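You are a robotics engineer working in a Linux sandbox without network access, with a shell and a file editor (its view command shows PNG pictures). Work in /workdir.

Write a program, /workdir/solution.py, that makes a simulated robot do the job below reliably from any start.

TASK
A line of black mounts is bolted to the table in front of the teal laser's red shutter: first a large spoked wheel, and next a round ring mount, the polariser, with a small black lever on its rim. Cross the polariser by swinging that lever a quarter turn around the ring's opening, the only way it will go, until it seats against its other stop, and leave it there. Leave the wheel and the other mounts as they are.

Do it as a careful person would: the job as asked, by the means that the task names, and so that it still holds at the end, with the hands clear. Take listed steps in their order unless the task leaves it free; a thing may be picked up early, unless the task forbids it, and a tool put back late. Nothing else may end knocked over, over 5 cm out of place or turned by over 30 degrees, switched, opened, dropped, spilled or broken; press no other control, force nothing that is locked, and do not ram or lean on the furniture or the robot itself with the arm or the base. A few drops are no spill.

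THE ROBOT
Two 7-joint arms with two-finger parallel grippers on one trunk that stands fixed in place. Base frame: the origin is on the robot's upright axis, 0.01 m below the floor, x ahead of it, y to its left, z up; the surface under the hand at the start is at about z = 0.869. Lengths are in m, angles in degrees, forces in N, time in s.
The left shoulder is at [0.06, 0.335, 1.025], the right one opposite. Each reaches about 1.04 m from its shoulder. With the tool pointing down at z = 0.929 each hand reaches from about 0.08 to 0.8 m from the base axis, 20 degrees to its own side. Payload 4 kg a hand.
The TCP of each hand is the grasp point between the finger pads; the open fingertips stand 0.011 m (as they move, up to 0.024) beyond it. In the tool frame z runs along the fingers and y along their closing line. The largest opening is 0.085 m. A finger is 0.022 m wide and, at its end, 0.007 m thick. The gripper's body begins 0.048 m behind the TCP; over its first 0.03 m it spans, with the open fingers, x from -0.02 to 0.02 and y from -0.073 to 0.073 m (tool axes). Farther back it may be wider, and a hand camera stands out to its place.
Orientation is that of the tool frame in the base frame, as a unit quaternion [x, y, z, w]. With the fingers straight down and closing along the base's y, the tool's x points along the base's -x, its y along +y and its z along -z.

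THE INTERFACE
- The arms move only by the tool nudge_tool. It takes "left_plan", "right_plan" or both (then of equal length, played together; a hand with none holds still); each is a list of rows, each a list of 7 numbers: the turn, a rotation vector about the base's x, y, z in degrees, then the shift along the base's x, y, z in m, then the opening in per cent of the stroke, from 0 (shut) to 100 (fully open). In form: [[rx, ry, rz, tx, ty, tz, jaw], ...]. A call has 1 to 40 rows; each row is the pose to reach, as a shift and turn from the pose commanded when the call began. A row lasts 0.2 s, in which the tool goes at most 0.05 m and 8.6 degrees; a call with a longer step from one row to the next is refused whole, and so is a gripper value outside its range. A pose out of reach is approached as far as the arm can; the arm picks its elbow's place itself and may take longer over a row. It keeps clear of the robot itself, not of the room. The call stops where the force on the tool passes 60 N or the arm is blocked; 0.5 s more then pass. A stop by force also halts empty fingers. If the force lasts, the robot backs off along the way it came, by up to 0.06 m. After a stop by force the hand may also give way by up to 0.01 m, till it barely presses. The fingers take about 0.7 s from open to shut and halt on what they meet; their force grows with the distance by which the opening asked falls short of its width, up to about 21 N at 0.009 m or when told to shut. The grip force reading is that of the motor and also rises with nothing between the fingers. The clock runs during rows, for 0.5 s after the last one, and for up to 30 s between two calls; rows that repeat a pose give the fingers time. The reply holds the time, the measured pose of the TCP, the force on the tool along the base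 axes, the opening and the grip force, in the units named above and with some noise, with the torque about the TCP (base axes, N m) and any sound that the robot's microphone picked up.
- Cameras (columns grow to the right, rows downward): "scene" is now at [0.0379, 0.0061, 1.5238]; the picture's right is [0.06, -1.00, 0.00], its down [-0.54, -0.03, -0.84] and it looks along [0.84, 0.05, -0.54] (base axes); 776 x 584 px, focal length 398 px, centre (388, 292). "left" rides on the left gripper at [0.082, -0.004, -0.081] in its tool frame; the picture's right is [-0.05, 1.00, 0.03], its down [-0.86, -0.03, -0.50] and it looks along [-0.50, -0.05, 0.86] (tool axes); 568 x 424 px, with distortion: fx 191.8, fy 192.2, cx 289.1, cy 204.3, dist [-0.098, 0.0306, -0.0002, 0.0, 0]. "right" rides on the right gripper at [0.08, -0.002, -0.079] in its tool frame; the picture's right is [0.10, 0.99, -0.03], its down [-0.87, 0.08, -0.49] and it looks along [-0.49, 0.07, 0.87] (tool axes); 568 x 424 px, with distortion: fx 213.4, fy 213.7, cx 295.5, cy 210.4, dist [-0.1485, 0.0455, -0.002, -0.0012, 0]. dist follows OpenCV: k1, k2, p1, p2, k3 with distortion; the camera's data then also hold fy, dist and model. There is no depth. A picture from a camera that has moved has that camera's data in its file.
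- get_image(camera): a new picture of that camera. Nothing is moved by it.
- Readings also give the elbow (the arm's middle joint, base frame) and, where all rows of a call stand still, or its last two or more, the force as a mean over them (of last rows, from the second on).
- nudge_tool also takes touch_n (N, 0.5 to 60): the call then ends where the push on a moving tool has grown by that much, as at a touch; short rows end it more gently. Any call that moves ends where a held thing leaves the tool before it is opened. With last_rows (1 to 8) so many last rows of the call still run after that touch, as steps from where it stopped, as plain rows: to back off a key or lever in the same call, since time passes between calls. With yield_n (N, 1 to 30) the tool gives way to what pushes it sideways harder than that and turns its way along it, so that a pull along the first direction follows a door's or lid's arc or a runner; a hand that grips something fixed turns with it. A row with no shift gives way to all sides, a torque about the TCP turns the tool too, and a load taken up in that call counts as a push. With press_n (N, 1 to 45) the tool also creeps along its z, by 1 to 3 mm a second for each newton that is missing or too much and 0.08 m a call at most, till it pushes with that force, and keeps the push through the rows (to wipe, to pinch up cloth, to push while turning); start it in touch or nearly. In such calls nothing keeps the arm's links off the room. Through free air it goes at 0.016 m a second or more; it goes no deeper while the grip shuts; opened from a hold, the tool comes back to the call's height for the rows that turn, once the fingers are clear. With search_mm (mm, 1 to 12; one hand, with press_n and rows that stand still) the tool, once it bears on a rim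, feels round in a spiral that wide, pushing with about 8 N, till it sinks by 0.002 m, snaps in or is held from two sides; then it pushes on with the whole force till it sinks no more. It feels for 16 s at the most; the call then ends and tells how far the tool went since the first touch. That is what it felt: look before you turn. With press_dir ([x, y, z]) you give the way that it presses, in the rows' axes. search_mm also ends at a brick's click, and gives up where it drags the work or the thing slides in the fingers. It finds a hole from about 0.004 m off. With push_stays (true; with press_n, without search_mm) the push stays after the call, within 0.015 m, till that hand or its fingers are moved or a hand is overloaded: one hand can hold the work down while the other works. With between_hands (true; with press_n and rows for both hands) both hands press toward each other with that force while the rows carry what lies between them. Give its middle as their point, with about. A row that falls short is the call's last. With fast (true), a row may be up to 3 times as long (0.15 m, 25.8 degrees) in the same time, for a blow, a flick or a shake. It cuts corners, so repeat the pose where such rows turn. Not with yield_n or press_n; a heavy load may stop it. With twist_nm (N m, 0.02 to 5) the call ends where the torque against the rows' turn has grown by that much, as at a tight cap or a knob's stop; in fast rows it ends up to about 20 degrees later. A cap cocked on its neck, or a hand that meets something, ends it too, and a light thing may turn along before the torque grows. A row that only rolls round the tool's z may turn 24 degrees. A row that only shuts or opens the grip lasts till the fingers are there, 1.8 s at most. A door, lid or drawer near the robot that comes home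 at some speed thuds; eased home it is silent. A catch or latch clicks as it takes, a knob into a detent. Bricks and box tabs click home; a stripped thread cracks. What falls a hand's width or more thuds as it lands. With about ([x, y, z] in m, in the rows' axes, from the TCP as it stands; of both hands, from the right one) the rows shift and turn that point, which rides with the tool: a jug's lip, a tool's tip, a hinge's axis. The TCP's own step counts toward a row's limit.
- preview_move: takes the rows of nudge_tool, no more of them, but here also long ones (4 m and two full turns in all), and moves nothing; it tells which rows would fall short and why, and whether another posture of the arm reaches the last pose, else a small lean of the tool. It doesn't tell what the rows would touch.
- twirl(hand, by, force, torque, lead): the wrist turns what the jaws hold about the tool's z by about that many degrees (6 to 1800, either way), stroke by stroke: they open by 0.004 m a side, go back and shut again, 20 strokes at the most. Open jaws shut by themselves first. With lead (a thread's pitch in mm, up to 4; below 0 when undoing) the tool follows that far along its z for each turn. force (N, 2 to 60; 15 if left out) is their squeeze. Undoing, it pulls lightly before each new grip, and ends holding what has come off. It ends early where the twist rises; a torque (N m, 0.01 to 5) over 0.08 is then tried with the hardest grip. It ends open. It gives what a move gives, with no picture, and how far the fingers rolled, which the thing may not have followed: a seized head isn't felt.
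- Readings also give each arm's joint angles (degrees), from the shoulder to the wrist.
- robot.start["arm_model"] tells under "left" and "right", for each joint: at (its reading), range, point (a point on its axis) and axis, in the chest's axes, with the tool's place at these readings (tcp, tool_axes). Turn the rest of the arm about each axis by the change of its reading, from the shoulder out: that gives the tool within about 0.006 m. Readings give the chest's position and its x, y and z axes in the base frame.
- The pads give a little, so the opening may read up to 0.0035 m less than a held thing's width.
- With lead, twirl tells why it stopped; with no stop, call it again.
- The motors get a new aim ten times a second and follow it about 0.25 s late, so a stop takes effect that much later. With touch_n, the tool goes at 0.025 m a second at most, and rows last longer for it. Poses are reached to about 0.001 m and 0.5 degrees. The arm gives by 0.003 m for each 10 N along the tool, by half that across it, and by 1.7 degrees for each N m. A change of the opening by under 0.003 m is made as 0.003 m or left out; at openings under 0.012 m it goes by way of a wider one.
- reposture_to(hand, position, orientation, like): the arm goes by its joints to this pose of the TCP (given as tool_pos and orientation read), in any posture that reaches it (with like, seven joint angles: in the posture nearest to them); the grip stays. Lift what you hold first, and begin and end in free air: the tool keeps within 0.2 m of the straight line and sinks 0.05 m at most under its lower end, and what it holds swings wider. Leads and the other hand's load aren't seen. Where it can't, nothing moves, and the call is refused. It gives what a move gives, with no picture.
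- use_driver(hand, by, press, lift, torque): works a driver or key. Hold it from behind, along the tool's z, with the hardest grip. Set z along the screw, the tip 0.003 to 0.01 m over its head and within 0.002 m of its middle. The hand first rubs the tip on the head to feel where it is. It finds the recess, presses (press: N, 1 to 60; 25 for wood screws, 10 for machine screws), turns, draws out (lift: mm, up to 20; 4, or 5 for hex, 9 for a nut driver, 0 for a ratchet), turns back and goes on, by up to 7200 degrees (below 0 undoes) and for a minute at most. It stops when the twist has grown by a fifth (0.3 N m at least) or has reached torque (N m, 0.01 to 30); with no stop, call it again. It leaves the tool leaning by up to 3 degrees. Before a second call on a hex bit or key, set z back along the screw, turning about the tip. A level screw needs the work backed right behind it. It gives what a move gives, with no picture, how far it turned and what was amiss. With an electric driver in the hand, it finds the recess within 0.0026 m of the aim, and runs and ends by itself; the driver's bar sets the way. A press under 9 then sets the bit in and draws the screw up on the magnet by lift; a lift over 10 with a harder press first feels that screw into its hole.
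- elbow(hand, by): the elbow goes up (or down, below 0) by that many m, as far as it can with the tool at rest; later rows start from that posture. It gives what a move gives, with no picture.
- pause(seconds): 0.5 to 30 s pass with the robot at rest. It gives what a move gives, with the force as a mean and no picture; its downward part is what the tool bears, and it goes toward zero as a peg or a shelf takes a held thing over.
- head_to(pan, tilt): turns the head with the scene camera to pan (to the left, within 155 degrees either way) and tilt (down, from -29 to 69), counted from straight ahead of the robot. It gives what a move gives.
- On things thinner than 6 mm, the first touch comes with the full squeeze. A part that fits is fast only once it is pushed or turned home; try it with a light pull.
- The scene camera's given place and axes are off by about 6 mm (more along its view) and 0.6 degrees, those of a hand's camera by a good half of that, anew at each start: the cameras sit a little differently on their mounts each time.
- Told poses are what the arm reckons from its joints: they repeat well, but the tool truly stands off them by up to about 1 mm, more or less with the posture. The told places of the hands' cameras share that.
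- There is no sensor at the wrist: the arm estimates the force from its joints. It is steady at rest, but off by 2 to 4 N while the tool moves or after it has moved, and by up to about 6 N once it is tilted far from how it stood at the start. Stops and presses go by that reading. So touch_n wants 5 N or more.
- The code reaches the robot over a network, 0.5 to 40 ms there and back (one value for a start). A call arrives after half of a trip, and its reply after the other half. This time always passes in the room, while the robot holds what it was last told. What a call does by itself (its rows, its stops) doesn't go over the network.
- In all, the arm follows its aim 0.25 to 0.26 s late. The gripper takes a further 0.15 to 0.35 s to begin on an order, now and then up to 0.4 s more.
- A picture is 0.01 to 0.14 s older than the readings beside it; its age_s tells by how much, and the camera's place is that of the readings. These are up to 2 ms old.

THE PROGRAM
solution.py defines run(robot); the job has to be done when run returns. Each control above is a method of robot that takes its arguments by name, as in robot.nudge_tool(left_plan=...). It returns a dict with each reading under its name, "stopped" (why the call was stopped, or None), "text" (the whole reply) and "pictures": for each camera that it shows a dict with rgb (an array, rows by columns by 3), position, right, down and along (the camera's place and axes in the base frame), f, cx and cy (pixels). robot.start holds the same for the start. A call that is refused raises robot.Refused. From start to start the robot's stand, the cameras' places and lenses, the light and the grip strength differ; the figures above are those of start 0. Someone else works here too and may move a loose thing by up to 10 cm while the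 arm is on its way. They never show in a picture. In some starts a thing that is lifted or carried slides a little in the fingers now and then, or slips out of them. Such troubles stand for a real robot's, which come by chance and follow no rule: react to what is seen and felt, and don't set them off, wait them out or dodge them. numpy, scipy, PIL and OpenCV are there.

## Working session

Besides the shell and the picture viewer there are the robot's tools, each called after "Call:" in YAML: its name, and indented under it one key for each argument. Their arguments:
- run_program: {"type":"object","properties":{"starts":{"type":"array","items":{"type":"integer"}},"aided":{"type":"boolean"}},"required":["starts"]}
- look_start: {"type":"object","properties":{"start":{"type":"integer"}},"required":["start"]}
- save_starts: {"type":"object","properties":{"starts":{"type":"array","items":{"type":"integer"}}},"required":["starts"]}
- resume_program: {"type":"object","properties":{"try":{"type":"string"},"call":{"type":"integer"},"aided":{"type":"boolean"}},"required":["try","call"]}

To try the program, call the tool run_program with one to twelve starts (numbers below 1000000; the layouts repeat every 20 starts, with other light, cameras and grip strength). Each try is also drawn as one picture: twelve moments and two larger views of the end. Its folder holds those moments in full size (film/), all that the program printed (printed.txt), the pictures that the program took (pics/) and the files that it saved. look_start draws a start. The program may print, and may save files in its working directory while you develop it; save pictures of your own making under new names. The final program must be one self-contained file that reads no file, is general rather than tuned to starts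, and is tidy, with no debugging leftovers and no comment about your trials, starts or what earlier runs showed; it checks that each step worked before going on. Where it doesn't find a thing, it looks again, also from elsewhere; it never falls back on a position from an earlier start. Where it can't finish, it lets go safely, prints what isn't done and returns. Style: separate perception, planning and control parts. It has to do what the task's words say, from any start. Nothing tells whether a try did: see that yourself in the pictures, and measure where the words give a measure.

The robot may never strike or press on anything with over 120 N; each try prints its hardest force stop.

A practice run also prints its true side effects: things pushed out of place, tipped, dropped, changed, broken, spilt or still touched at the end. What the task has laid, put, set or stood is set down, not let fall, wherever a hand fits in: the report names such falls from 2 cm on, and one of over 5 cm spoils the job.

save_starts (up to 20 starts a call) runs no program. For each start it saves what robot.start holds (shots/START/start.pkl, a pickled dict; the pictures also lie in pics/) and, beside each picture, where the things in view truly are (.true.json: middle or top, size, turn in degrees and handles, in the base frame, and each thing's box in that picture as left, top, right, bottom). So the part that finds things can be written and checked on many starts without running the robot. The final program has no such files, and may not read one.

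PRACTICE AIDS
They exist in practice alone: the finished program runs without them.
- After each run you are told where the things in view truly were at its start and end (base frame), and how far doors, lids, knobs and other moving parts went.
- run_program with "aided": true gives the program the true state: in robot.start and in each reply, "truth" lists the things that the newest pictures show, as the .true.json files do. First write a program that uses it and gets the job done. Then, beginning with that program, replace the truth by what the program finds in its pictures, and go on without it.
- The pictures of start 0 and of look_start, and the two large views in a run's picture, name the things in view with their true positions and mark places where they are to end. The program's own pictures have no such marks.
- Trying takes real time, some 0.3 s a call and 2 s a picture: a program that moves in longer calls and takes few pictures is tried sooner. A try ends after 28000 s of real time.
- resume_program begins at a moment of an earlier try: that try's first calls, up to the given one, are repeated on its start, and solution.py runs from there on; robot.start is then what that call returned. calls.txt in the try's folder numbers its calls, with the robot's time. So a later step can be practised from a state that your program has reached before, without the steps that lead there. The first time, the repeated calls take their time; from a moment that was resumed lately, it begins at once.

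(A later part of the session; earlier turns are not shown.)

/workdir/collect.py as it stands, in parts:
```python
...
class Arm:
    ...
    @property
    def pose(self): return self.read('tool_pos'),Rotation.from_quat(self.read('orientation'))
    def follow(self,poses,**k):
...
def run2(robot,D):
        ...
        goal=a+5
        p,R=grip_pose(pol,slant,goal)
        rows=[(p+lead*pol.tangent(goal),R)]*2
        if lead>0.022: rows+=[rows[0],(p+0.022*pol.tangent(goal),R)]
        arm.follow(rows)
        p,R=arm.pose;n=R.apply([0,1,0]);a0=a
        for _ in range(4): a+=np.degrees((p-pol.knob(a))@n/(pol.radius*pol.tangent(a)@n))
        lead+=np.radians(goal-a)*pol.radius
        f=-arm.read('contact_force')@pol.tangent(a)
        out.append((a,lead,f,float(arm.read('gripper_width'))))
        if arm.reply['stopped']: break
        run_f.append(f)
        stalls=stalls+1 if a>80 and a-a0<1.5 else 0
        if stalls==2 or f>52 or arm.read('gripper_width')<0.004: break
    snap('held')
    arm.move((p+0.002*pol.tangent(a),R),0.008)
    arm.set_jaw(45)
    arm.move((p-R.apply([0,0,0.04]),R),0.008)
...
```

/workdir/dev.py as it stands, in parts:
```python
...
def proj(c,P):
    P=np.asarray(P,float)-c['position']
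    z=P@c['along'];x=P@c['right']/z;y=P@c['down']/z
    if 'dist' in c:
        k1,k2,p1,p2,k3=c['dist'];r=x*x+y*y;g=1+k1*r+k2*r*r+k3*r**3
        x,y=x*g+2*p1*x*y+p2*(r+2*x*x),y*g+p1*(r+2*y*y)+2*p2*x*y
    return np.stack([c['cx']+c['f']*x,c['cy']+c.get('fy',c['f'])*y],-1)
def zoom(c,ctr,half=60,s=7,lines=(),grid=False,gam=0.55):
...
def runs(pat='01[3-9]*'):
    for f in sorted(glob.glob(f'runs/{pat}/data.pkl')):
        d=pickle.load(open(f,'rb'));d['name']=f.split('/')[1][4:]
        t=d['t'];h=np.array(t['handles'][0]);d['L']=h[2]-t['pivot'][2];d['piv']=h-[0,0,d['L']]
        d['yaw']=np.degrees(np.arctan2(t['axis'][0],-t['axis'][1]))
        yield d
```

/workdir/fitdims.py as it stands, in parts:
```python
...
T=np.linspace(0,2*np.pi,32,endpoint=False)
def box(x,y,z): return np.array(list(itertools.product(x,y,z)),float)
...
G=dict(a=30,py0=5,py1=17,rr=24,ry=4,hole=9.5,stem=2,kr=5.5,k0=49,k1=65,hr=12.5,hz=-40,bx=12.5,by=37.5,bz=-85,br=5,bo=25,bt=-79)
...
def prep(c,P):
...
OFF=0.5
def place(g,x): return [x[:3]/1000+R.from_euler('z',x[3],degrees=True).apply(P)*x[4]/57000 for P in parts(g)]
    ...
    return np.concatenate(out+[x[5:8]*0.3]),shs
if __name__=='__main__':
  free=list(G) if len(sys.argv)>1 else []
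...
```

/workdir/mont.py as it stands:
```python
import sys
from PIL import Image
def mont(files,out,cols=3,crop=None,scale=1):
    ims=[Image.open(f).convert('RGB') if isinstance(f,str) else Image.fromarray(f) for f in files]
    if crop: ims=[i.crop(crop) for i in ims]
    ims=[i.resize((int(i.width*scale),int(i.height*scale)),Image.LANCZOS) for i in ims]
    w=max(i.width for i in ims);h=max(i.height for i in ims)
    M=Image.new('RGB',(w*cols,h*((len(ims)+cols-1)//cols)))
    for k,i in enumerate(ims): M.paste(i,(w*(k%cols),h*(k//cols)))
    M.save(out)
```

View /workdir/pics/a.png

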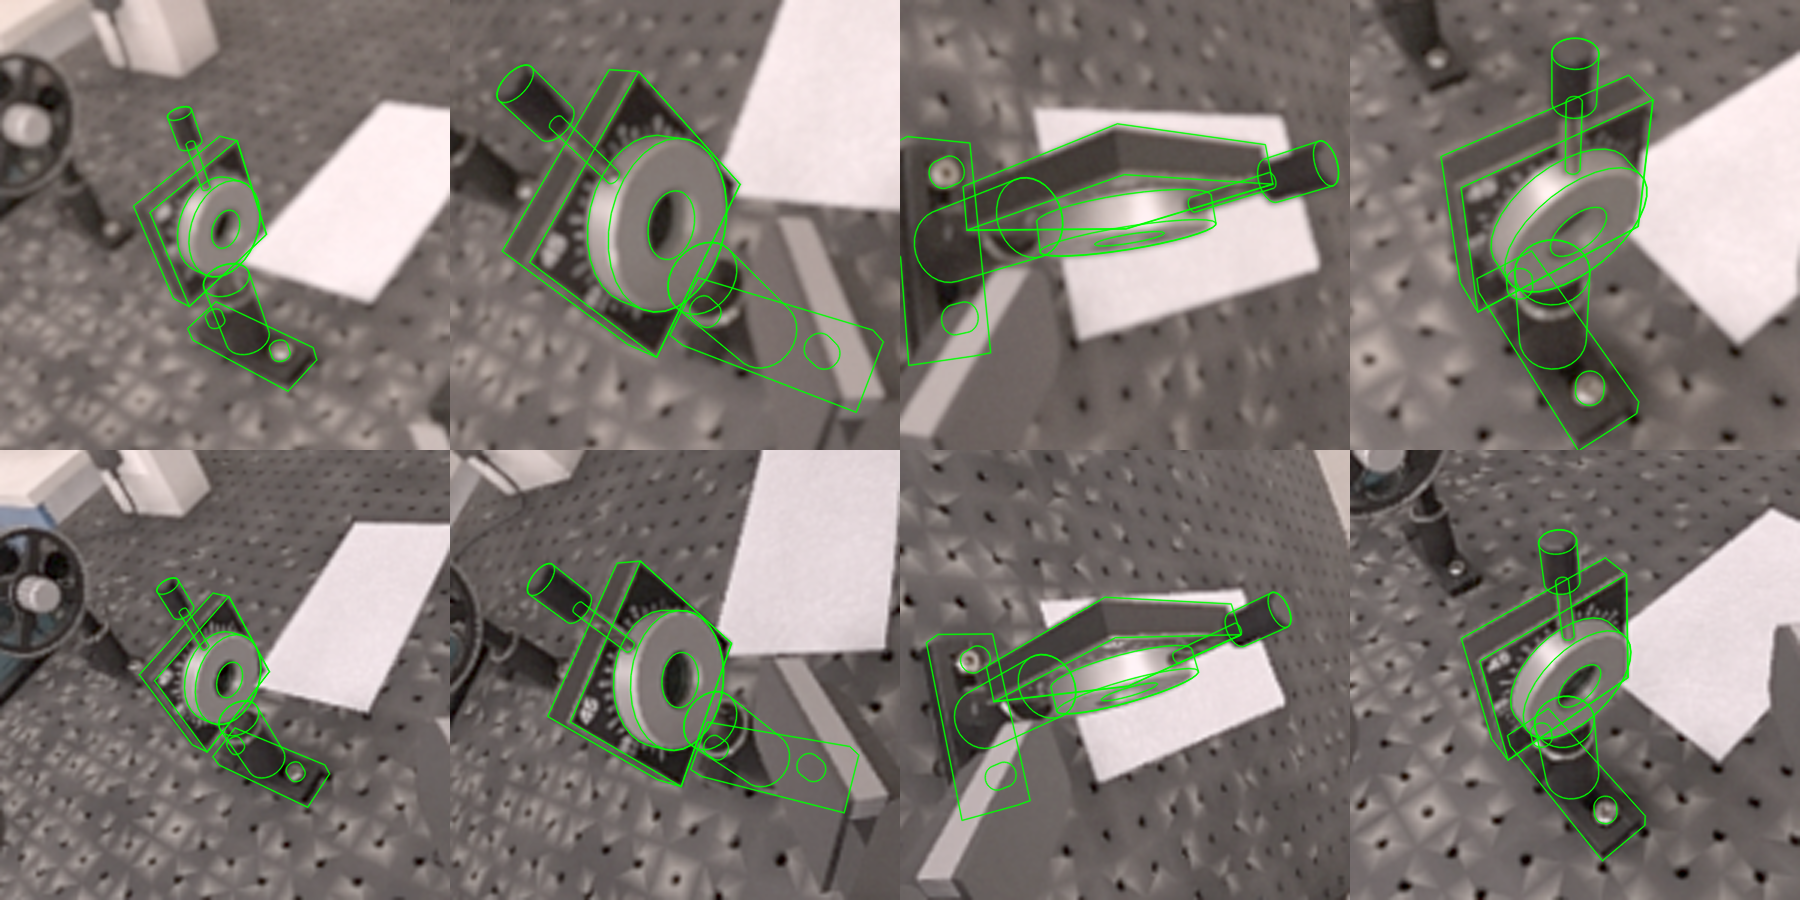

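```bash
cd /workdir; python3 - <<'E'
from fitdims import *
ims=[]
for d in list(runs())[:4]:
  for k in 'BC':
    c=d['V'][k];tp,tq=c['tool'];Rt=R.from_quat(tq)
    L=[tp+Rt.apply([[.011,s*y,z] for y,z in[(.0425,.011),(.0495,.011),(.0495,-.0265),(.0425,-.0265),(.0425,.011)]]) for s in(-1,1)]
    for s in(-1,1): ims.append(zoom(c,tp+Rt.apply([0.008,s*.045,-.012]),45,4.5,L))
mont(ims[:12],'pics/a.png',4)
E
```

```text
(no output)
```

View /workdir/pics/a.png

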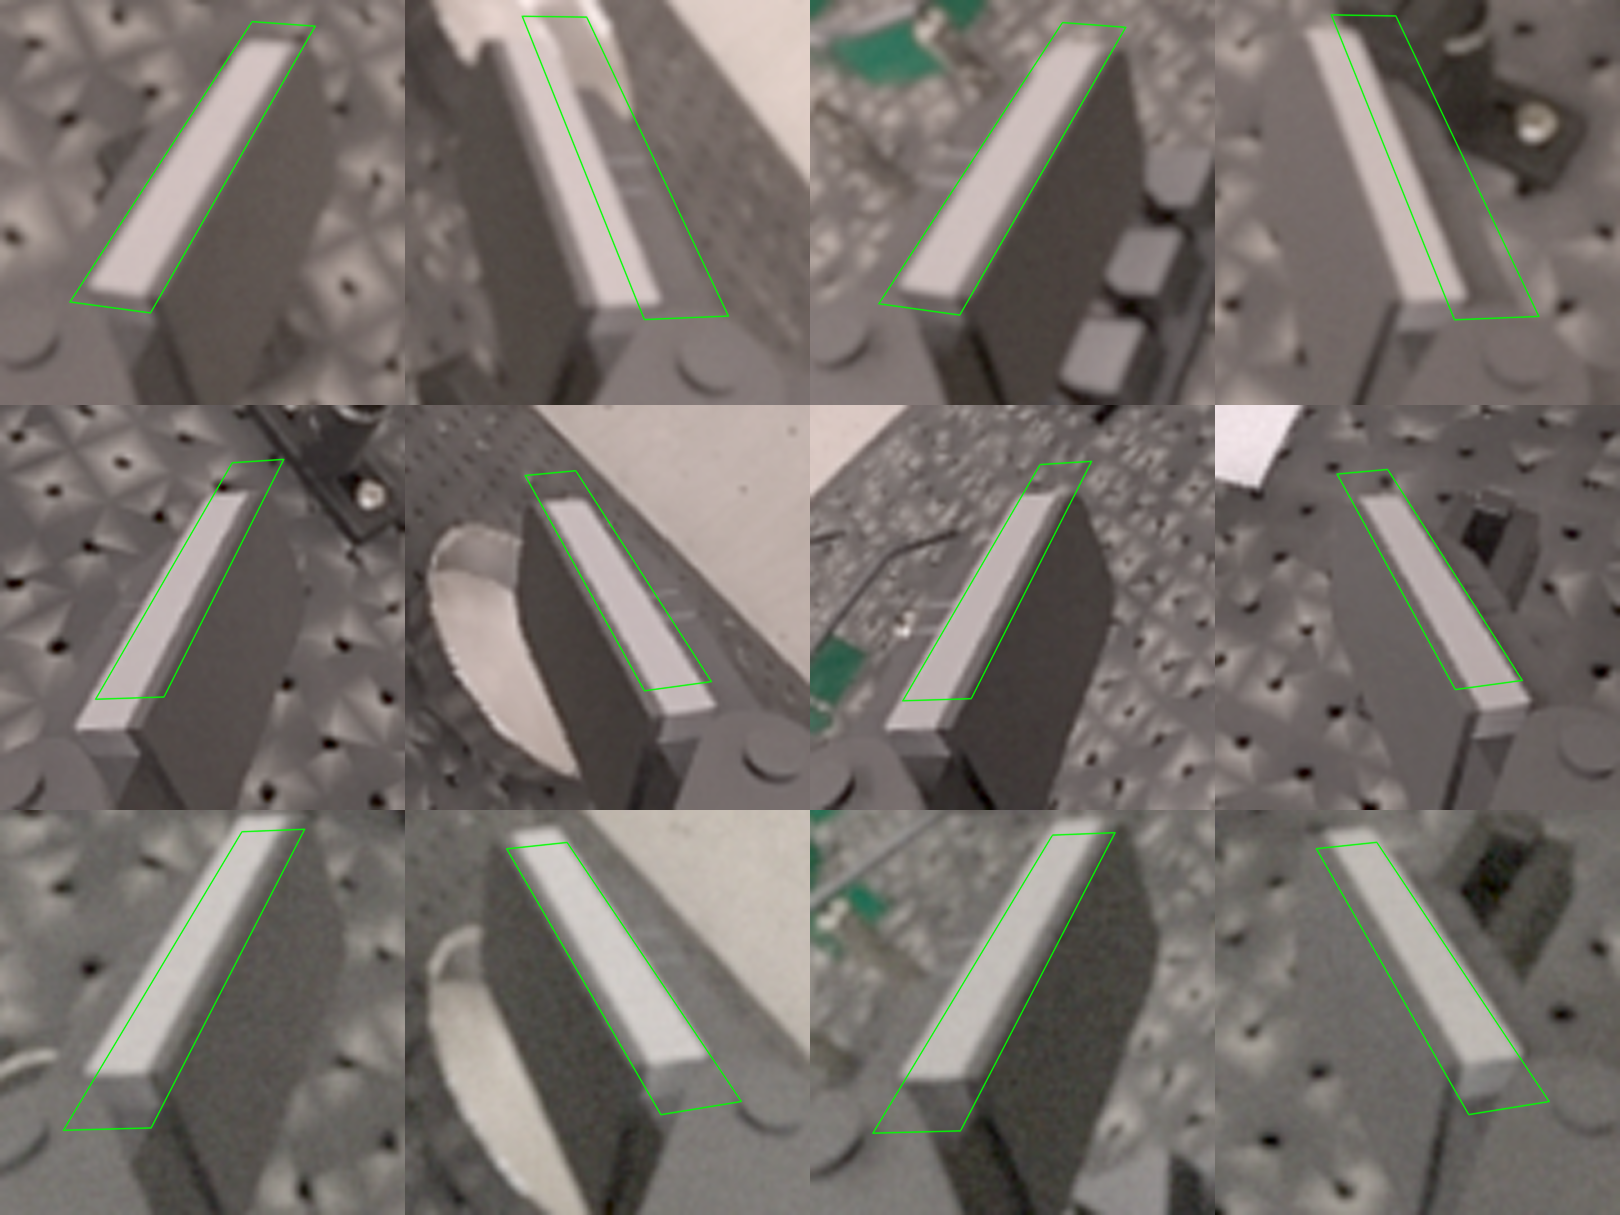

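```bash
cd /workdir; cat > fit2.py <<'E'
from fitdims import *
G.update(hz=-45,fy0=43.5,fy1=48.7,fz0=-26,fz1=10.5)
def cam(v,x):
    c=dict(v['c']);Rt=v['Rt'];W=R.from_rotvec(Rt.apply(x[3:6]/150))
    c['position']=c['position']+Rt.apply(x[:3]/1000)
    for k in('right','down','along'): c[k]=W.apply(c[k])
    return c
def lay(v,Ps,x):
    c=cam(v,x);h,w=v['im'].shape;lab=np.zeros((h*S,w*S),np.uint8)
    for k,P in enumerate(Ps):
        uv=(proj(c,P)-v['lo']+OFF)*S-0.5
        cv2.fillConvexPoly(lab,cv2.convexHull(np.round(uv*16).astype(np.int32)),k+1,8,4)
    return lab
def sm(a): return cv2.GaussianBlur(cv2.resize(a.astype(np.float32),None,fx=1/S,fy=1/S,interpolation=cv2.INTER_AREA),(0,0),1.2)
free=list(G);GG=[];SH=[]
for d in runs():
    P0=np.r_[d['piv']*1000,d['yaw'],d['L']*1000]
    vs=[prep(d['V'][k],np.vstack(place(G,P0))) for k in 'BCDFG']
    for v in vs: v['im']=(np.exp(v['im'])-8);v['im']/=np.median(v['im']);v['f']=lambda g:place(g,P0)
    c=dict(d['V']['C']);c['rgb']=np.median([d['V'][k]['rgb'] for k in 'ABCDFG'],0);tp,tq=c['tool'];Rt=R.from_quat(tq)
    gray=cv2.GaussianBlur(c['rgb'].astype(np.float32).mean(2),(0,0),0.8);fv=[]
    for s in(-1,1):
        f=lambda g,s=s:[tp+Rt.apply(box((11,),(s*g['fy0'],s*g['fy1']),(g['fz0'],g['fz1']))/1000)]
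        uv=proj(c,f(G)[0]);lo=uv.min(0).astype(int)-20;hi=uv.max(0).astype(int)+20
        im=gray[lo[1]:hi[1],lo[0]:hi[0]];fv.append(dict(c=c,lo=lo,im=im/np.median(im),ok=im>-1,Rt=Rt,f=f))
    best=max(itertools.product(np.arange(-10,10.1,2),repeat=3),key=lambda e:sum(gray[tuple(np.round(proj(cam(v,np.r_[e,0,0,0]),np.linspace(v['f'](G)[0][[0,2]].mean(0),v['f'](G)[0][[1,3]].mean(0),12))).astype(int).T[::-1])].mean() for v in fv))
    x=np.r_[best,0,0,0,[G[k] for k in free]]
    def res(x,sh=None):
        g=dict(zip(free,x[6:]));out=[];shs=[]
        for i,v in enumerate(vs+fv):
            Ps=v['f'](g);lab=lay(v,Ps,x);b=v['im'][v['ok']]
            if sh is None:
                A=np.stack([sm(lab==k)[v['ok']] for k in range(len(Ps)+1)],1)
                shs.append(np.linalg.solve(A.T@A+1*np.eye(A.shape[1]),A.T@b+1))
            out.append(sm((sh or shs)[i].astype('f4')[lab])[v['ok']]-b)
        return np.concatenate(out+[x[3:6]*1.0]),shs
    for it in range(12):
        n=6 if it<5 else len(x)
        r,sh=res(x)
        J=np.stack([(res(x+e*.3,sh)[0]-res(x-e*.3,sh)[0])/.6 for e in np.eye(len(x))[:n]],1)
        w=1/(1+(r/0.5)**2)
        x[:n]-=np.linalg.solve(J.T@(J*w[:,None])+1e-1*np.eye(n),J.T@(r*w))*1.2
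    print(d['name'],best,x[:6],x[-4:],r.std().round(3),flush=True);GG.append(x[6:]);SH+=sh[:5]
print({k:(round(float(a),1),round(float(b),1)) for k,a,b in zip(free,np.median(GG,0),np.std(GG,0))})
print(np.median(SH,0),np.std(SH,0),sh[5:])
E
time python3 fit2.py | sed 's/np.float64//g'
```

```text
start100 ((4.0), (2.0), (-6.0)) [ 5.91  3.64 -6.19  0.27 -0.95  1.09] [ 44.87  50.04 -26.83   9.66] 0.315
start101 ((0.0), (0.0), (2.0)) [ 1.45 -0.14  2.41 -1.32 -1.25 -0.19] [ 45.02  50.04 -26.73   7.9 ] 0.332
start102 ((0.0), (0.0), (-6.0)) [-0.54  0.22 -4.94  0.01 -0.2   0.11] [ 44.37  49.53 -26.85   8.24] 0.312
start103 ((-2.0), (-2.0), (0.0)) [-1.35 -1.33  2.03  0.34 -0.97  0.84] [ 44.64  49.59 -25.79   9.54] 0.349
start104 ((4.0), (-4.0), (-2.0)) [ 6.6  -3.83 -3.47 -0.29 -0.18 -0.69] [ 44.65  49.68 -26.34   8.3 ] 0.378
start105 ((2.0), (0.0), (-2.0)) [ 2.32 -1.01 -2.04 -1.8   0.01 -0.67] [ 44.25  49.3  -26.86   8.17] 0.372
start106 ((0.0), (0.0), (6.0)) [ 2.6  -1.15  3.23 -0.75 -0.32 -1.02] [ 45.11  50.22 -27.44   7.62] 0.333
start107 ((4.0), (-2.0), (4.0)) [ 4.98 -2.3   4.08  0.43 -1.05 -0.72] [ 44.81  49.67 -26.21   8.26] 0.356
start108 ((-2.0), (-4.0), (4.0)) [-0.96 -4.77  4.81 -0.26  0.39  0.41] [ 44.27  49.2  -25.44   9.57] 0.334
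start111 ((4.0), (0.0), (-2.0)) [ 3.61 -0.8   0.24 -1.1  -0.46 -0.05] [ 44.25  49.17 -25.23   9.54] 0.373
{'a': (29.4, 0.4), 'py0': (6.0, 0.7), 'py1': (15.2, 0.4), 'rr': (22.3, 0.2), 'ry': (4.4, 0.2), 'hole': (10.0, 0.2), 'stem': (2.4, 0.3), 'kr': (5.2, 0.1), 'k0': (47.6, 0.6), 'k1': (65.9, 0.5), 'hr': (11.8, 0.8), 'hz': (-52.0, 0.9), 'bx': (15.0, 0.2), 'by': (39.1, 0.9), 'bz': (-84.3, 1.0), 'br': (4.1, 0.2), 'bo': (25.2, 0.5), 'bt': (-81.2, 1.6), 'fy0': (44.6, 0.3), 'fy1': (49.6, 0.3), 'fz0': (-26.5, 0.7), 'fz1': (8.3, 0.8)}
[1.02 0.48 1.2  0.32 0.71 1.69 0.7  0.71 2.3  1.51 1.02 0.96 0.31 0.93] [0.03 0.1  0.6  0.32 0.16 0.56 0.07 0.35 0.25 0.24 0.46 0.16 0.07 0.17] [array([0.93, 2.62]), array([1.32, 2.88])]
real	0m33.626s
user	0m41.518s
sys	0m0.094s
```

```bash
cd /workdir; cat > solution.py <<'E'
"""Cross the polariser: swing its lever from upright to its stop on the robot's side.

The red shutter on the teal laser tells where the line of mounts runs. A drawn model of the
polariser is matched to pictures from the right hand's camera. The hand takes the lever's knob
at a slant, so that a pad bears behind it, and turns with it until the stop is felt.
Lengths are in m and angles in degrees unless a comment says otherwise.
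"""
import copy
import itertools
from dataclasses import dataclass, replace

import cv2
import numpy as np
from scipy.ndimage import map_coordinates
from scipy.spatial.transform import Rotation

UP = np.array([0.0, 0.0, 1.0])
CROSSED = 90.0


class Trouble(Exception):
    """A step did not work."""


# ----------------------------------------------------------------------------- geometry

def unit(vector):
    return vector / np.linalg.norm(vector)


def heading(yaw, dip=0.0):
    """Unit vector that points yaw to the left of straight ahead and dip below level."""
    yaw, dip = np.radians([yaw, dip])
    return np.array([np.cos(dip) * np.cos(yaw), np.cos(dip) * np.sin(yaw), -np.sin(dip)])


@dataclass
class Pose:
    """Place and orientation of a tool."""
    position: np.ndarray
    rotation: Rotation

    def point(self, in_tool):
        return self.position + self.rotation.apply(in_tool)

    def shifted(self, shift):
        return Pose(self.position + shift, self.rotation)

    def backed(self, distance):
        return Pose(self.point([0, 0, -distance]), self.rotation)


@dataclass
class Polariser:
    pivot: np.ndarray       # middle of the ring
    yaw: float = 0.0        # heading of the ring's plane
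    radius: float = 0.057   # from the pivot to the middle of the knob
    angle: float = 0.0      # of the lever, from upright toward the robot

    def radial(self, angle):
        return heading(self.yaw, -90 - angle)

    def tangent(self, angle):
        return self.radial(angle + 90)

    def knob(self, angle):
        return self.pivot + self.radius * self.radial(angle)


def box(xs, ys, zs):
    return np.array(list(itertools.product(xs, ys, zs)), float)


def rod(radius, y, zs):
    """Points on the end circles of an upright cylinder."""
    turn = np.linspace(0, 2 * np.pi, 32, endpoint=False)
    return np.vstack([np.c_[radius * np.cos(turn), y + radius * np.sin(turn), np.full(32, z)]
                      for z in zs])


def disc(radius, ys):
    """Points on the end circles of a cylinder around the beam."""
    return rod(radius, 0, ys)[:, [0, 2, 1]]


# --------------------------------------------------------------------------- perception

# Convex parts from back to front, each with its brightness relative to the table. They are in
# mm from the pivot for a lever of MODEL_RADIUS: x away from the robot, y toward the laser, z up.
MODEL_RADIUS = 57.0
MOUNT_PARTS = [
    (box((-15, 15), (-28, 50), (-95, -84.5)), 0.5),       # foot
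    (rod(4.2, 36, (-84.5, -81)), 1.7),                    # far bolt
    (rod(12, 11, (-84.5, -52)), 0.35),                    # post holder
    (rod(12, 11, (-52,)), 0.7),                           # its top
    (rod(4.2, -14, (-84.5, -81)), 1.7),                   # near bolt
    (box((-29.5, 29.5), (6, 15.5), (-29.5, 29.5)), 0.7),  # plate
    (box((-29.5, 29.5), (6,), (-29.5, 29.5)), 0.6),       # its face
    (disc(22.3, (-4.4, 4.4)), 2.3),                       # ring
    (disc(22.3, (-4.4,)), 1.6),                           # its face
    (disc(10, (-4.4,)), 1.0),                             # its opening
]
LEVER_PARTS = [
    (rod(2.4, 0, (22.3, 48)), 1.0),                       # stem
    (rod(5.3, 0, (48, 66)), 0.3),                         # knob
    (rod(5.3, 0, (66,)), 0.7),                            # its end
]
KNOB_WIDTH = 11.0 / MODEL_RADIUS  # as a share of the lever's radius

# In the tool frame of the open hand: the fingers' light edge strips, and the room they hide.
FINGER_STRIPS = [box((0.011,), (side * 0.0446, side * 0.0496), (-0.0265, 0.0085))
                 for side in (-1, 1)]
FINGER_BULKS = [box((-0.015, 0.015), (side * 0.039, side * 0.075), (-0.045, 0.014))
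                for side in (-1, 1)]
SUBPIXELS = 4
LEAST_LIKENESS = 0.45


class View:
    """A picture with its camera; tool is the pose of the hand that carries the camera."""

    def __init__(self, picture, tool=None):
        self.tool = tool
        self.rgb = np.asarray(picture["rgb"], np.float32)
        self.grey = cv2.GaussianBlur(self.rgb.mean(axis=2), (0, 0), 0.8)
        self.position = np.array(picture["position"], float)
        self.axes = np.array([picture[name] for name in ("right", "down", "along")], float)
        self.focal = np.array([picture["f"], picture.get("fy", picture["f"])], float)
        self.centre = np.array([picture["cx"], picture["cy"]], float)
        self.dist = np.array(picture.get("dist", np.zeros(5)), float)

    def distort(self, flat):
        k1, k2, p1, p2, k3 = self.dist
        x, y = flat[..., 0], flat[..., 1]
        r2 = x * x + y * y
        gain = 1 + r2 * (k1 + r2 * (k2 + r2 * k3))
        return np.stack([x * gain + 2 * p1 * x * y + p2 * (r2 + 2 * x * x),
                         y * gain + 2 * p2 * x * y + p1 * (r2 + 2 * y * y)], axis=-1)

    def project(self, points):
        seen = (points - self.position) @ self.axes.T
        flat = seen[..., :2] / np.maximum(seen[..., 2:], 0.01)
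        return self.centre + self.focal * self.distort(np.clip(flat, -3, 3))

    def ray(self, pixel):
        flat = wanted = (pixel - self.centre) / self.focal
        for _ in range(30):
            flat = flat + 0.5 * (wanted - self.distort(flat))
        return unit(np.append(flat, 1) @ self.axes)

    def remounted(self, offset):
        """The same view with the camera moved on its hand by offset (tool axes)."""
        view = copy.copy(self)
        view.position = self.position + self.tool.rotation.apply(offset)
        return view

    def clutter(self):
        """Mask of the fingers and of white surfaces, which the model does not explain."""
        white = (self.grey > 0.75 * np.percentile(self.grey, 97)).astype(np.uint8)
        mask = cv2.dilate(cv2.erode(white, np.ones((3, 3))), np.ones((9, 9)))
        for bulk in FINGER_BULKS:
            outline = self.project(self.tool.point(bulk)).astype(np.int32)
            cv2.fillConvexPoly(mask, cv2.convexHull(outline), 1)
        return mask > 0


class Patch:
    """The window of a view around some convex parts, for comparing it with drawings of them."""

    def __init__(self, view, parts, margin, ignore=None):
        pixels = view.project(np.vstack(parts))
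        size = view.grey.shape[::-1]
        self.view = view
        self.corner = np.clip(pixels.min(axis=0) - margin, 0, size).astype(int)
        far = np.clip(pixels.max(axis=0) + margin, 0, size).astype(int)
        window = np.s_[self.corner[1]:far[1], self.corner[0]:far[0]]
        grey = view.grey[window]
        self.used = np.ones(grey.shape, bool) if ignore is None else ~ignore[window]
        if self.used.sum() < 100:
            raise Trouble("the camera does not show the place that was aimed at")
        self.values = grey[self.used] / max(np.median(grey[self.used]), 1.0)

    def draw(self, parts, shades):
        """Soft drawing of the parts; shades holds the background's brightness, then theirs."""
        rows, columns = self.used.shape
        canvas = np.full((rows * SUBPIXELS, columns * SUBPIXELS), shades[0], np.float32)
        for part, shade in zip(parts, shades[1:]):
            pixels = (self.view.project(part) - self.corner + 0.5) * SUBPIXELS - 0.5
            outline = cv2.convexHull(np.round(16 * pixels).astype(np.int32))
            cv2.fillConvexPoly(canvas, outline, float(shade), shift=4)
        small = cv2.resize(canvas, (columns, rows), interpolation=cv2.INTER_AREA)
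        return cv2.GaussianBlur(small, (0, 0), 1.2)

    def best_shades(self, parts):
        each = np.eye(len(parts) + 1)
        cover = np.array([self.draw(parts, shades)[self.used] for shades in each])
        return 1 + np.linalg.solve(cover @ cover.T + each, cover @ (self.values - 1))

    def misfit(self, parts, shades):
        return self.draw(parts, shades)[self.used] - self.values

    def likeness(self, parts, shades):
        drawing = tone(self.draw(parts, shades)[self.used])
        return float(np.nan_to_num(np.corrcoef(drawing, tone(self.values))[0, 1]))


def tone(brightness):
    """Relative brightness on a scale where black and bright parts count about alike."""
    return np.log(np.clip(brightness, 0.3, 2.5)).astype(np.float32)


def model_of(polariser):
    """The polariser's parts in the base frame, and their usual shades."""
    place = Rotation.from_euler("z", polariser.yaw, degrees=True)
    swung = place * Rotation.from_euler("y", -polariser.angle, degrees=True)
    turned = [place.apply(points) for points, _ in MOUNT_PARTS]
    turned += [swung.apply(points) for points, _ in LEVER_PARTS]
    parts = [polariser.pivot + points * polariser.radius / MODEL_RADIUS for points in turned]
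    return parts, [1.0] + [shade for _, shade in MOUNT_PARTS + LEVER_PARTS]


def fit_drawing(patches, parts_of, values, probes, rounds=12):
    """Robust Gauss-Newton: the values for which parts_of(values) matches the patches best."""
    def misfit(trial, shades):
        parts = parts_of(trial)
        return np.concatenate([patch.misfit(parts, own) for patch, own in zip(patches, shades)])

    for _ in range(rounds):
        shades = [patch.best_shades(parts_of(values)) for patch in patches]
        error = misfit(values, shades)
        slopes = np.array([(misfit(values + probe, shades) - misfit(values - probe, shades)) / 2
                           for probe in np.diag(probes)])
        weighted = slopes / (1 + (error / 0.5) ** 2)
        step = np.linalg.solve(weighted @ slopes.T + 0.01 * np.eye(len(values)), weighted @ error)
        values = values - 1.2 * step * probes
    return values


def camera_offset(views):
    """How far the hand's camera sits off its told place, from the fingers in its pictures."""
    view = copy.copy(views[0])
    view.grey = np.median([other.grey for other in views], axis=0)

    def strips(offset):
        return [view.tool.point(strip - offset) for strip in FINGER_STRIPS]

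    def contrast(offset):
        total = 0.0
        for inner_root, inner_tip, outer_root, _ in strips(offset):
            across = np.multiply.outer([-0.7, 0.5, 1.7], outer_root - inner_root)
            pixels = view.project(np.linspace(inner_root, inner_tip, 12)[:, None] + across)
            inner, middle, outer = np.log(8 + map_coordinates(view.grey, pixels.T[::-1], order=1))
            total += np.sum(middle - np.maximum(inner, outer))
        return total

    rough = max(box(*[np.linspace(-0.014, 0.014, 15)] * 3), key=contrast)
    patches = [Patch(view, [strip], 8) for strip in strips(rough)]
    offset = fit_drawing(patches, strips, rough, np.full(3, 0.0003))
    if min(patch.likeness(strips(offset), [1.0, 2.5, 2.5]) for patch in patches) < 0.25:
        raise Trouble("the fingers were not made out in the hand's pictures")
    return offset


def shutter_rays(view):
    """Rays through the red spots that have teal beside them."""
    cast = np.median((view.rgb + 1) / (view.rgb.mean(axis=2, keepdims=True) + 1), axis=(0, 1))
    smooth = cv2.GaussianBlur(view.rgb / cast, (0, 0), 0.8)
    hue, saturation, value = cv2.split(cv2.cvtColor(smooth / 255, cv2.COLOR_RGB2HSV))
    red = ((hue < 14) | (hue > 340)) & (saturation > 0.4) & (value > 0.2)
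    teal = (abs(hue - 190) < 18) & (saturation > 0.3) & (value > 0.1)
    reach = int(0.14 * view.focal[0])
    teal_share = cv2.blur(teal.astype(np.float32), (reach, reach))
    _, _, stats, spots = cv2.connectedComponentsWithStats(red.astype(np.uint8))
    return [view.ray(spot) for spot, area in zip(spots[1:], stats[1:, cv2.CC_STAT_AREA])
            if area >= 5 and teal_share[int(spot[1]), int(spot[0])] > 0.04]


def find_shutter(first, second):
    """The place where two views agree on the laser's shutter, or None."""
    best, least_gap = None, 0.04
    for a, b in itertools.product(shutter_rays(first), shutter_rays(second)):
        ranges = np.linalg.lstsq(np.c_[a, -b], second.position - first.position, rcond=None)[0]
        on_a, on_b = first.position + ranges[0] * a, second.position + ranges[1] * b
        gap = np.linalg.norm(on_a - on_b)
        if gap < least_gap and 0.2 < ranges.min() and ranges.max() < 1.6:
            best, least_gap = (on_a + on_b) / 2, gap
    return best


def search_polariser(views, around):
    """The best match of the model in all views within a hand's length of around, or None."""
    spread = [np.arange(-half, half, 0.003) for half in (0.1, 0.1, 0.05)]
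    places = around + box(*spread)
    best, best_score = None, LEAST_LIKENESS
    scenes = []
    for view in views:
        clutter = view.clutter()
        table = cv2.medianBlur(np.where(clutter, np.percentile(view.grey, 30), view.grey)
                               .astype(np.uint8), 101)
        scene = np.where(clutter, np.float32(0), tone(view.grey / np.maximum(table, 1)))
        scenes.append((view, scene, view.project(places) - view.project(around)))
    for radius in (0.048, 0.053, 0.058, 0.064, 0.071):
        parts, shades = model_of(Polariser(around, radius=radius))
        scores = np.zeros(len(places))
        for view, scene, shifts in scenes:
            patch = Patch(view, parts, 3)
            match = cv2.matchTemplate(scene, tone(patch.draw(parts, shades)), cv2.TM_CCOEFF_NORMED)
            scores += map_coordinates(match, (patch.corner + shifts).T[::-1], order=1) / len(views)
        if scores.max() > best_score:
            best, best_score = Polariser(places[scores.argmax()], radius=radius), scores.max()
    return best


def patches_around(views, polariser):
    """Patches that hold the mount and the whole sweep of its lever."""
    parts = [part for angle in (-10, 45, 100)
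             for part in model_of(replace(polariser, angle=angle))[0]]
    return [Patch(view, parts, 8, view.clutter()) for view in views]


def likeness(patches, polariser):
    model = model_of(polariser)
    return np.mean([patch.likeness(*model) for patch in patches])


def read_lever(views, polariser):
    """The polariser with its lever at the angle that the views show."""
    patches = patches_around(views, polariser)
    trials = [replace(polariser, angle=angle) for angle in np.arange(-10.0, 101.0)]
    return max(trials, key=lambda trial: likeness(patches, trial))


def measure_polariser(views, rough):
    """Fit the place, heading, size and lever angle of a polariser that is known roughly."""
    def polariser_of(values):
        return Polariser(values[:3], values[3], values[4], rough.angle)

    rough = read_lever(views, rough)
    patches = patches_around(views, rough)
    values = fit_drawing(patches, lambda trial: model_of(polariser_of(trial))[0],
                         np.r_[rough.pivot, rough.yaw, rough.radius],
                         np.array([0.0004, 0.0004, 0.0004, 0.8, 0.0004]))
    polariser = read_lever(views, polariser_of(values))
    if likeness(patches, polariser) < LEAST_LIKENESS:
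        raise Trouble("what was found does not look like the polariser")
    return polariser


# ----------------------------------------------------------------------------- planning

LEFT_REST = (0.36, 0.42)                        # out of the way of the right arm and the head
REACHING_POSTURE = [0, 20, 0, 105, 45, -40, -40]  # elbow up, with room for the wrist to roll
SURVEYS = [((0.62, -0.22), 25, 5), ((0.60, -0.05), 35, 20), ((0.58, -0.35), 30, -10)]
ALONG_BEAM = (0.31, 0.23, 0.39, 0.47)           # distances from the shutter to look at in turn
CLOSE_LOOKS = [(45, 10, 40), (40, 14, -60), (55, 12, 0)]  # yaw, dip and roll of the hand
KNOB_DEPTH = 0.012                              # of the held knob beyond the TCP
STAND_OFF = 0.04


def attitude(yaw, dip, roll=0.0):
    """Fingers along heading(yaw, dip), the camera on top and then rolled to the right."""
    return Rotation.from_euler("ZYZ", [yaw, 90 + dip, 180 + roll], degrees=True)


def search_poses(around):
    """Two poses well above the mounts that show a place from either side."""
    return [Pose(around - 0.18 * heading(yaw) + 0.12 * UP, attitude(yaw, 12, roll))
            for yaw, roll in ((35, -35), (48, 20))]


def close_poses(polariser, looks):
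    """Poses just short of the lever and above it."""
    target = np.append(polariser.knob(polariser.angle / 3)[:2], polariser.knob(0)[2] + 0.005)
    return [Pose(target, attitude(polariser.yaw + yaw, dip, roll)).backed(0.065)
            for yaw, dip, roll in looks]


def grip_pose(polariser, slant, angle):
    """Hold on the knob from the ring's free side, with the pads flat along the lever."""
    along = heading(polariser.yaw + slant, np.interp(angle, (0, CROSSED), (14, 24)))
    radial = polariser.radial(angle)
    outward = unit(radial - (radial @ along) * along)
    rotation = Rotation.from_matrix(np.c_[outward, np.cross(along, outward), along])
    return Pose(polariser.knob(angle) + 0.001 * radial, rotation).backed(KNOB_DEPTH)


def choose_slant(polariser, start):
    """The greatest slant in reach: the greater it is, the more squarely the pad pushes."""
    arm = start["arm_model"]["right"]
    shoulder, elbow, wrist = np.array(arm["point"])[[1, 3, 5]]
    reach = np.linalg.norm(elbow - shoulder) + np.linalg.norm(wrist - elbow) - 0.015
    hand = np.linalg.norm(arm["tcp"] - wrist)
    shoulder = start["chest position"] + shoulder @ np.array(start["chest axes"])
    for slant in range(62, 20, -1):
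        pose = grip_pose(polariser, slant, polariser.angle)
        if np.linalg.norm(pose.backed(hand).position - shoulder) < reach:
            return slant
    raise Trouble("the lever is out of reach")


def held_angle(polariser, pose, near):
    """The lever's angle at which its knob lies midway between the pads."""
    closing = pose.rotation.apply([0, 1, 0])
    angle = near
    for _ in range(4):
        off = (pose.position - polariser.knob(angle)) @ closing
        angle += np.degrees(off / (polariser.radius * polariser.tangent(angle) @ closing))
    return angle


# ------------------------------------------------------------------------------ control

OPEN, AJAR, SHUT = 100, 45, 0
STROKE = 5.0         # of the lever in one call
MOST_PUSH = 45.0     # N
RESTING_LEAD = 0.022  # a call that ends with the aim much farther ahead counts as blocked
ATTEMPTS = 3


class Arm:
    """Moves one hand to poses in the base frame and keeps its latest readings."""

    def __init__(self, robot, side):
        self.robot, self.side, self.reply = robot, side, robot.start
        self.aim = self.pose
        self.jaw = OPEN

    def read(self, name):
        return np.array(self.reply[f"{self.side}_{name}"], float)

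    @property
    def pose(self):
        return Pose(self.read("tool_pos"), Rotation.from_quat(self.read("orientation")))

    def follow(self, poses, **options):
        rows = [[*(pose.rotation * self.aim.rotation.inv()).as_rotvec(degrees=True),
                 *(pose.position - self.aim.position), self.jaw] for pose in poses]
        self.reply = self.robot.nudge_tool(**{f"{self.side}_plan": rows}, **options)
        if self.reply["stopped"]:
            self.aim = self.pose
            raise Trouble(self.reply["stopped"])
        self.aim = poses[-1]

    def glide(self, goal, pace=0.03, **options):
        """Go straight toward goal, by about pace in a row."""
        shift = goal.position - self.aim.position
        turn = (goal.rotation * self.aim.rotation.inv()).as_rotvec()
        count = min(int(max(np.linalg.norm(shift) / pace, np.linalg.norm(turn) / 0.11)) + 1, 40)
        self.follow([Pose(self.aim.position + share * shift,
                          Rotation.from_rotvec(share * turn) * self.aim.rotation)
                     for share in np.arange(1, count + 1) / count], **options)

    def move(self, goal, pace=0.03, **options):
        """Glide through free air, and check the arrival."""
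        self.glide(goal, pace, **options)
        if (np.linalg.norm(self.pose.position - goal.position) > 0.005
                or (self.pose.rotation * goal.rotation.inv()).magnitude() > 0.05):
            self.aim = self.pose
            raise Trouble(f"the {self.side} hand fell short of its pose")

    def reposture(self, goal):
        self.reply = self.robot.reposture_to(
            hand=self.side, position=list(goal.position),
            orientation=list(goal.rotation.as_quat()), like=REACHING_POSTURE)
        if self.reply["stopped"]:
            self.aim = self.pose
            raise Trouble(self.reply["stopped"])
        self.aim = goal

    def raise_elbow(self):
        self.reply = self.robot.elbow(hand=self.side, by=0.15)

    def set_jaw(self, jaw):
        self.jaw = jaw
        self.follow([self.aim])

    def look(self):
        return View(self.robot.get_image(camera=self.side)["pictures"][self.side], self.pose)

    def look_from(self, poses):
        views = []
        for pose in poses:
            self.move(pose)
            views.append(self.look())
        return views


def locate_shutter(robot, arm):
    """Look with the head and the hand, from several places if need be."""
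    height = arm.pose.position[2]
    for place, yaw, pan in SURVEYS:
        try:
            arm.reposture(Pose(np.append(place, height), attitude(yaw, 10)))
        except robot.Refused:
            continue
        robot.head_to(pan=pan, tilt=32)
        scene = View(robot.get_image(camera="scene")["pictures"]["scene"])
        shutter = find_shutter(scene, arm.look())
        if shutter is not None and height - 0.35 < shutter[2] < height:
            return shutter
    raise Trouble("the laser's shutter was not found")


def locate_polariser(arm, shutter):
    """Search along the beam, then measure from close by. Gives the camera's offset too."""
    for distance in ALONG_BEAM:
        around = shutter + [-0.03, -distance, -0.05]
        try:
            views = arm.look_from(search_poses(around))
            rough = search_polariser(views, around)
            if rough is None:
                continue
            views += arm.look_from(close_poses(rough, CLOSE_LOOKS))
            offset = camera_offset(views)
            views = [view.remounted(offset) for view in views]
            rough = search_polariser(views, rough.pivot)
            if rough is not None:
                return measure_polariser(views, rough), offset
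        except Trouble as trouble:
            print(f"Looking again: {trouble}.")
            arm.move(arm.aim.shifted(0.03 * UP))
    raise Trouble("the polariser was not found")


def take_knob(arm, polariser, slant):
    grip = grip_pose(polariser, slant, np.clip(polariser.angle, 0, CROSSED))
    before = grip.backed(STAND_OFF)
    arm.jaw = AJAR
    arm.move(before.shifted((polariser.knob(0)[2] + 0.02 - before.position[2]) * UP))
    arm.raise_elbow()
    arm.move(before, 0.015)
    arm.move(grip, 0.005, touch_n=10)
    arm.set_jaw(SHUT)
    if not 0.7 < arm.read("gripper_width") / (KNOB_WIDTH * polariser.radius) < 1.5:
        raise Trouble("the fingers did not close on the knob")


def swing_to_stop(arm, polariser, slant):
    """Turn the held lever stroke by stroke until more push no longer moves it.

    The arm gives under a stiff lever, so the aim leads the knob along its way by what the
    strokes have fallen short so far.
    """
    angle = held_angle(polariser, arm.pose, polariser.angle)
    lead, has_moved, stalls = 0.0, False, 0
    for _ in range(50):
        goal = angle + STROKE
        pose, way = grip_pose(polariser, slant, goal), polariser.tangent(goal)
        eased = max(lead - RESTING_LEAD, 0.0)
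        arm.follow([pose.shifted(lead * way)] * 3 + [pose.shifted((lead - eased) * way)])
        if arm.read("gripper_width") < 0.6 * KNOB_WIDTH * polariser.radius:
            raise Trouble("the knob slipped out of the fingers")
        gain = held_angle(polariser, arm.pose, angle) - angle
        angle += gain
        lead += np.radians(STROKE - gain) * polariser.radius
        has_moved = has_moved or gain > 0.5 * STROKE
        stalls = stalls + 1 if has_moved and gain < 0.3 * STROKE else 0
        push = -arm.read("contact_force") @ way * (lead / (lead - eased) if eased else 1.0)
        if angle > CROSSED - 8 and (stalls >= 2 or push > MOST_PUSH):
            return
        if push > MOST_PUSH:
            raise Trouble(f"the lever sticks at {angle:.0f} degrees")
        if angle > CROSSED + 15:
            break
    raise Trouble("the lever's stop was not felt")


def let_go(arm):
    """Take off nearly all of the push, open, and draw the hand back and up."""
    strain = arm.aim.position - arm.pose.position
    arm.glide(arm.pose.shifted(strain * 0.002 / max(np.linalg.norm(strain), 0.002)), 0.008)
    arm.set_jaw(AJAR)
    arm.move(arm.pose.backed(STAND_OFF), 0.008)
    arm.move(arm.aim.backed(0.01).shifted(0.06 * UP))
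    arm.set_jaw(OPEN)


def cross_polariser(robot, arm, polariser, offset):
    """Swing the lever until its stop has been felt and it is seen to stay there."""
    for _ in range(ATTEMPTS):
        slant = choose_slant(polariser, robot.start)
        try:
            take_knob(arm, polariser, slant)
            swing_to_stop(arm, polariser, slant)
            polariser, seated = replace(polariser, angle=CROSSED), True
        except Trouble as trouble:
            print(f"Letting go to look again: {trouble}.")
            seated = False
        let_go(arm)
        views = arm.look_from(close_poses(polariser, CLOSE_LOOKS))
        polariser = measure_polariser([view.remounted(offset) for view in views], polariser)
        if seated and polariser.angle > CROSSED - 6:
            return polariser.angle
    raise Trouble(f"the lever stands at {polariser.angle:.0f} degrees and may not be seated")


def withdraw(arm):
    if arm.jaw != OPEN:
        let_go(arm)
    arm.move(arm.aim.backed(0.05).shifted(0.06 * UP))


def run(robot):
    arm, idle = Arm(robot, "right"), Arm(robot, "left")
    try:
        idle.move(Pose(np.append(LEFT_REST, idle.pose.position[2]), idle.pose.rotation))
        polariser, offset = locate_polariser(arm, locate_shutter(robot, arm))
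        angle = cross_polariser(robot, arm, polariser, offset)
        print(f"The polariser is crossed: its lever is on the stop, seen at {angle:.0f} degrees.")
    except (Trouble, robot.Refused) as trouble:
        print(f"Crossing the polariser is not done: {trouble}.")
    try:
        withdraw(arm)
    except (Trouble, robot.Refused) as trouble:
        print(f"The hand could not be drawn clear: {trouble}.")
E
cat > off.py <<'E'
import sys,time
from dev import runs,np
from solution import *
import solution as S
np.set_printoptions(suppress=True,linewidth=200,precision=1)
def V(d,k):
    c=d['V'][k];return View(c,Pose(c['tool'][0],Rotation.from_quat(c['tool'][1])))
if __name__=='__main__':
  rng=np.random.default_rng(0)
  for d in runs():
    t0=time.time()
    sh=find_shutter(V(d,'scene'),V(d,'A'))
    print(d['name'],'sh',None if sh is None else (sh-d['T']['beam shutter']['handles'][0])*1000,len(shutter_rays(V(d,'scene'))),len(shutter_rays(V(d,'A'))),end=' ')
    vs=[V(d,k) for k in 'BCDFG']
    r=search_polariser(vs[:2],sh+[-0.03,-0.31,-0.05])
    if r is None: print('NONE');continue
    print('rough',(r.pivot-d['piv'])*1000,end=' ')
    off=camera_offset(vs);vs=[v.remounted(off) for v in vs]
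    r=search_polariser(vs,r.pivot)
    p=measure_polariser(vs,r)
    print('off',off*1000,'fit',(p.pivot-d['piv'])*1000,'%.1f %.1f'%(p.yaw-d['yaw'],(p.radius-d['L'])*1000),p.angle,'like %.2f'%likeness(patches_around(vs,p),p),end=' ')
    vs=[V(d,k).remounted(off) for k in 'HI']
    p=measure_polariser(vs,p)
    print('after',p.angle,'%.2f'%likeness(patches_around(vs,p),p),'%.0fs'%(time.time()-t0))
E
python3 off.py
```

```text
start100 sh [ -0.5  -3.8 -16.3] 1 1 rough [-6.5 -3.8  3.7] off [ 4.8  2.5 -5.5] fit [0.6 0.5 0.9] -0.0 -0.0 0.0 like 0.71 after 93.0 0.67 4s
start101 sh [-13.4  -9.3 -10.1] 1 1 rough [-2.4 -0.3 -0.1] off [0.6 0.9 2.9] fit [0.7 0.5 1. ] 0.5 -0.3 1.0 like 0.65 after 93.0 0.59 3s
start102 sh [ 17.4  12.1 -21.9] 1 1 rough [5.4 4.1 0.1] off [-0.4  0.6 -5.1] fit [ 1.1  0.2 -0.1] -0.6 0.7 1.0 like 0.66 after 93.0 0.61 4s
start103 sh [ -2.   -7.8 -10.1] 1 1 rough [ 7.   3.2 -1.1] off [-2.  -1.9  1.2] fit [ 0.3 -0.4  0.6] -0.2 -1.1 0.0 like 0.66 after 92.0 0.60 3s
start104 sh [  6.8   0.5 -21.6] 1 1 rough [-1.2 -6.5 -1.6] off [ 6.4 -3.  -3.6] fit [-0.4  0.1  0.1] -0.3 -0.1 0.0 like 0.68 after 93.0 0.66 4s
start105 sh [ -6.    4.2 -22.5] 1 1 rough [-5.   0.2  0.5] off [ 2.5  0.3 -1.6] fit [-0.9  1.   0.4] 1.4 -0.1 0.0 like 0.67 after 90.0 0.63 4s
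start106 sh [-16.  -15.3  -9.1] 1 1 rough [-4.  -2.3 -1.1] off [ 1.6 -0.2  4.5] fit [-0.4  1.1  0.3] 0.6 -0.0 0.0 like 0.68 after 93.0 0.64 4s
start107 sh [  1.7  -0.2 -18.2] 1 1 rough [-2.3 -7.2  1.8] off [ 4.8 -1.2  3.5] fit [ 2.1  0.5 -0.8] -0.8 0.6 0.0 like 0.65 after 93.0 0.63 4s
start108 sh [ -3.    0.  -14.6] 1 1 rough [ -8.  -16.    8.4] off [-0.4 -5.3  3.8] fit [-1.4 -0.7  0.1] 0.3 -1.6 -1.0 like 0.67 after 91.0 0.60 4s
start111 sh [-5.2 -4.6 -4.4] 1 1 rough [-1.2 -1.6 -0.4] off [ 3.7 -0.3 -2.2] fit [-0.7 -0.3 -0.7] 0.3 0.5 1.0 like 0.69 after 90.0 0.64 4s
```

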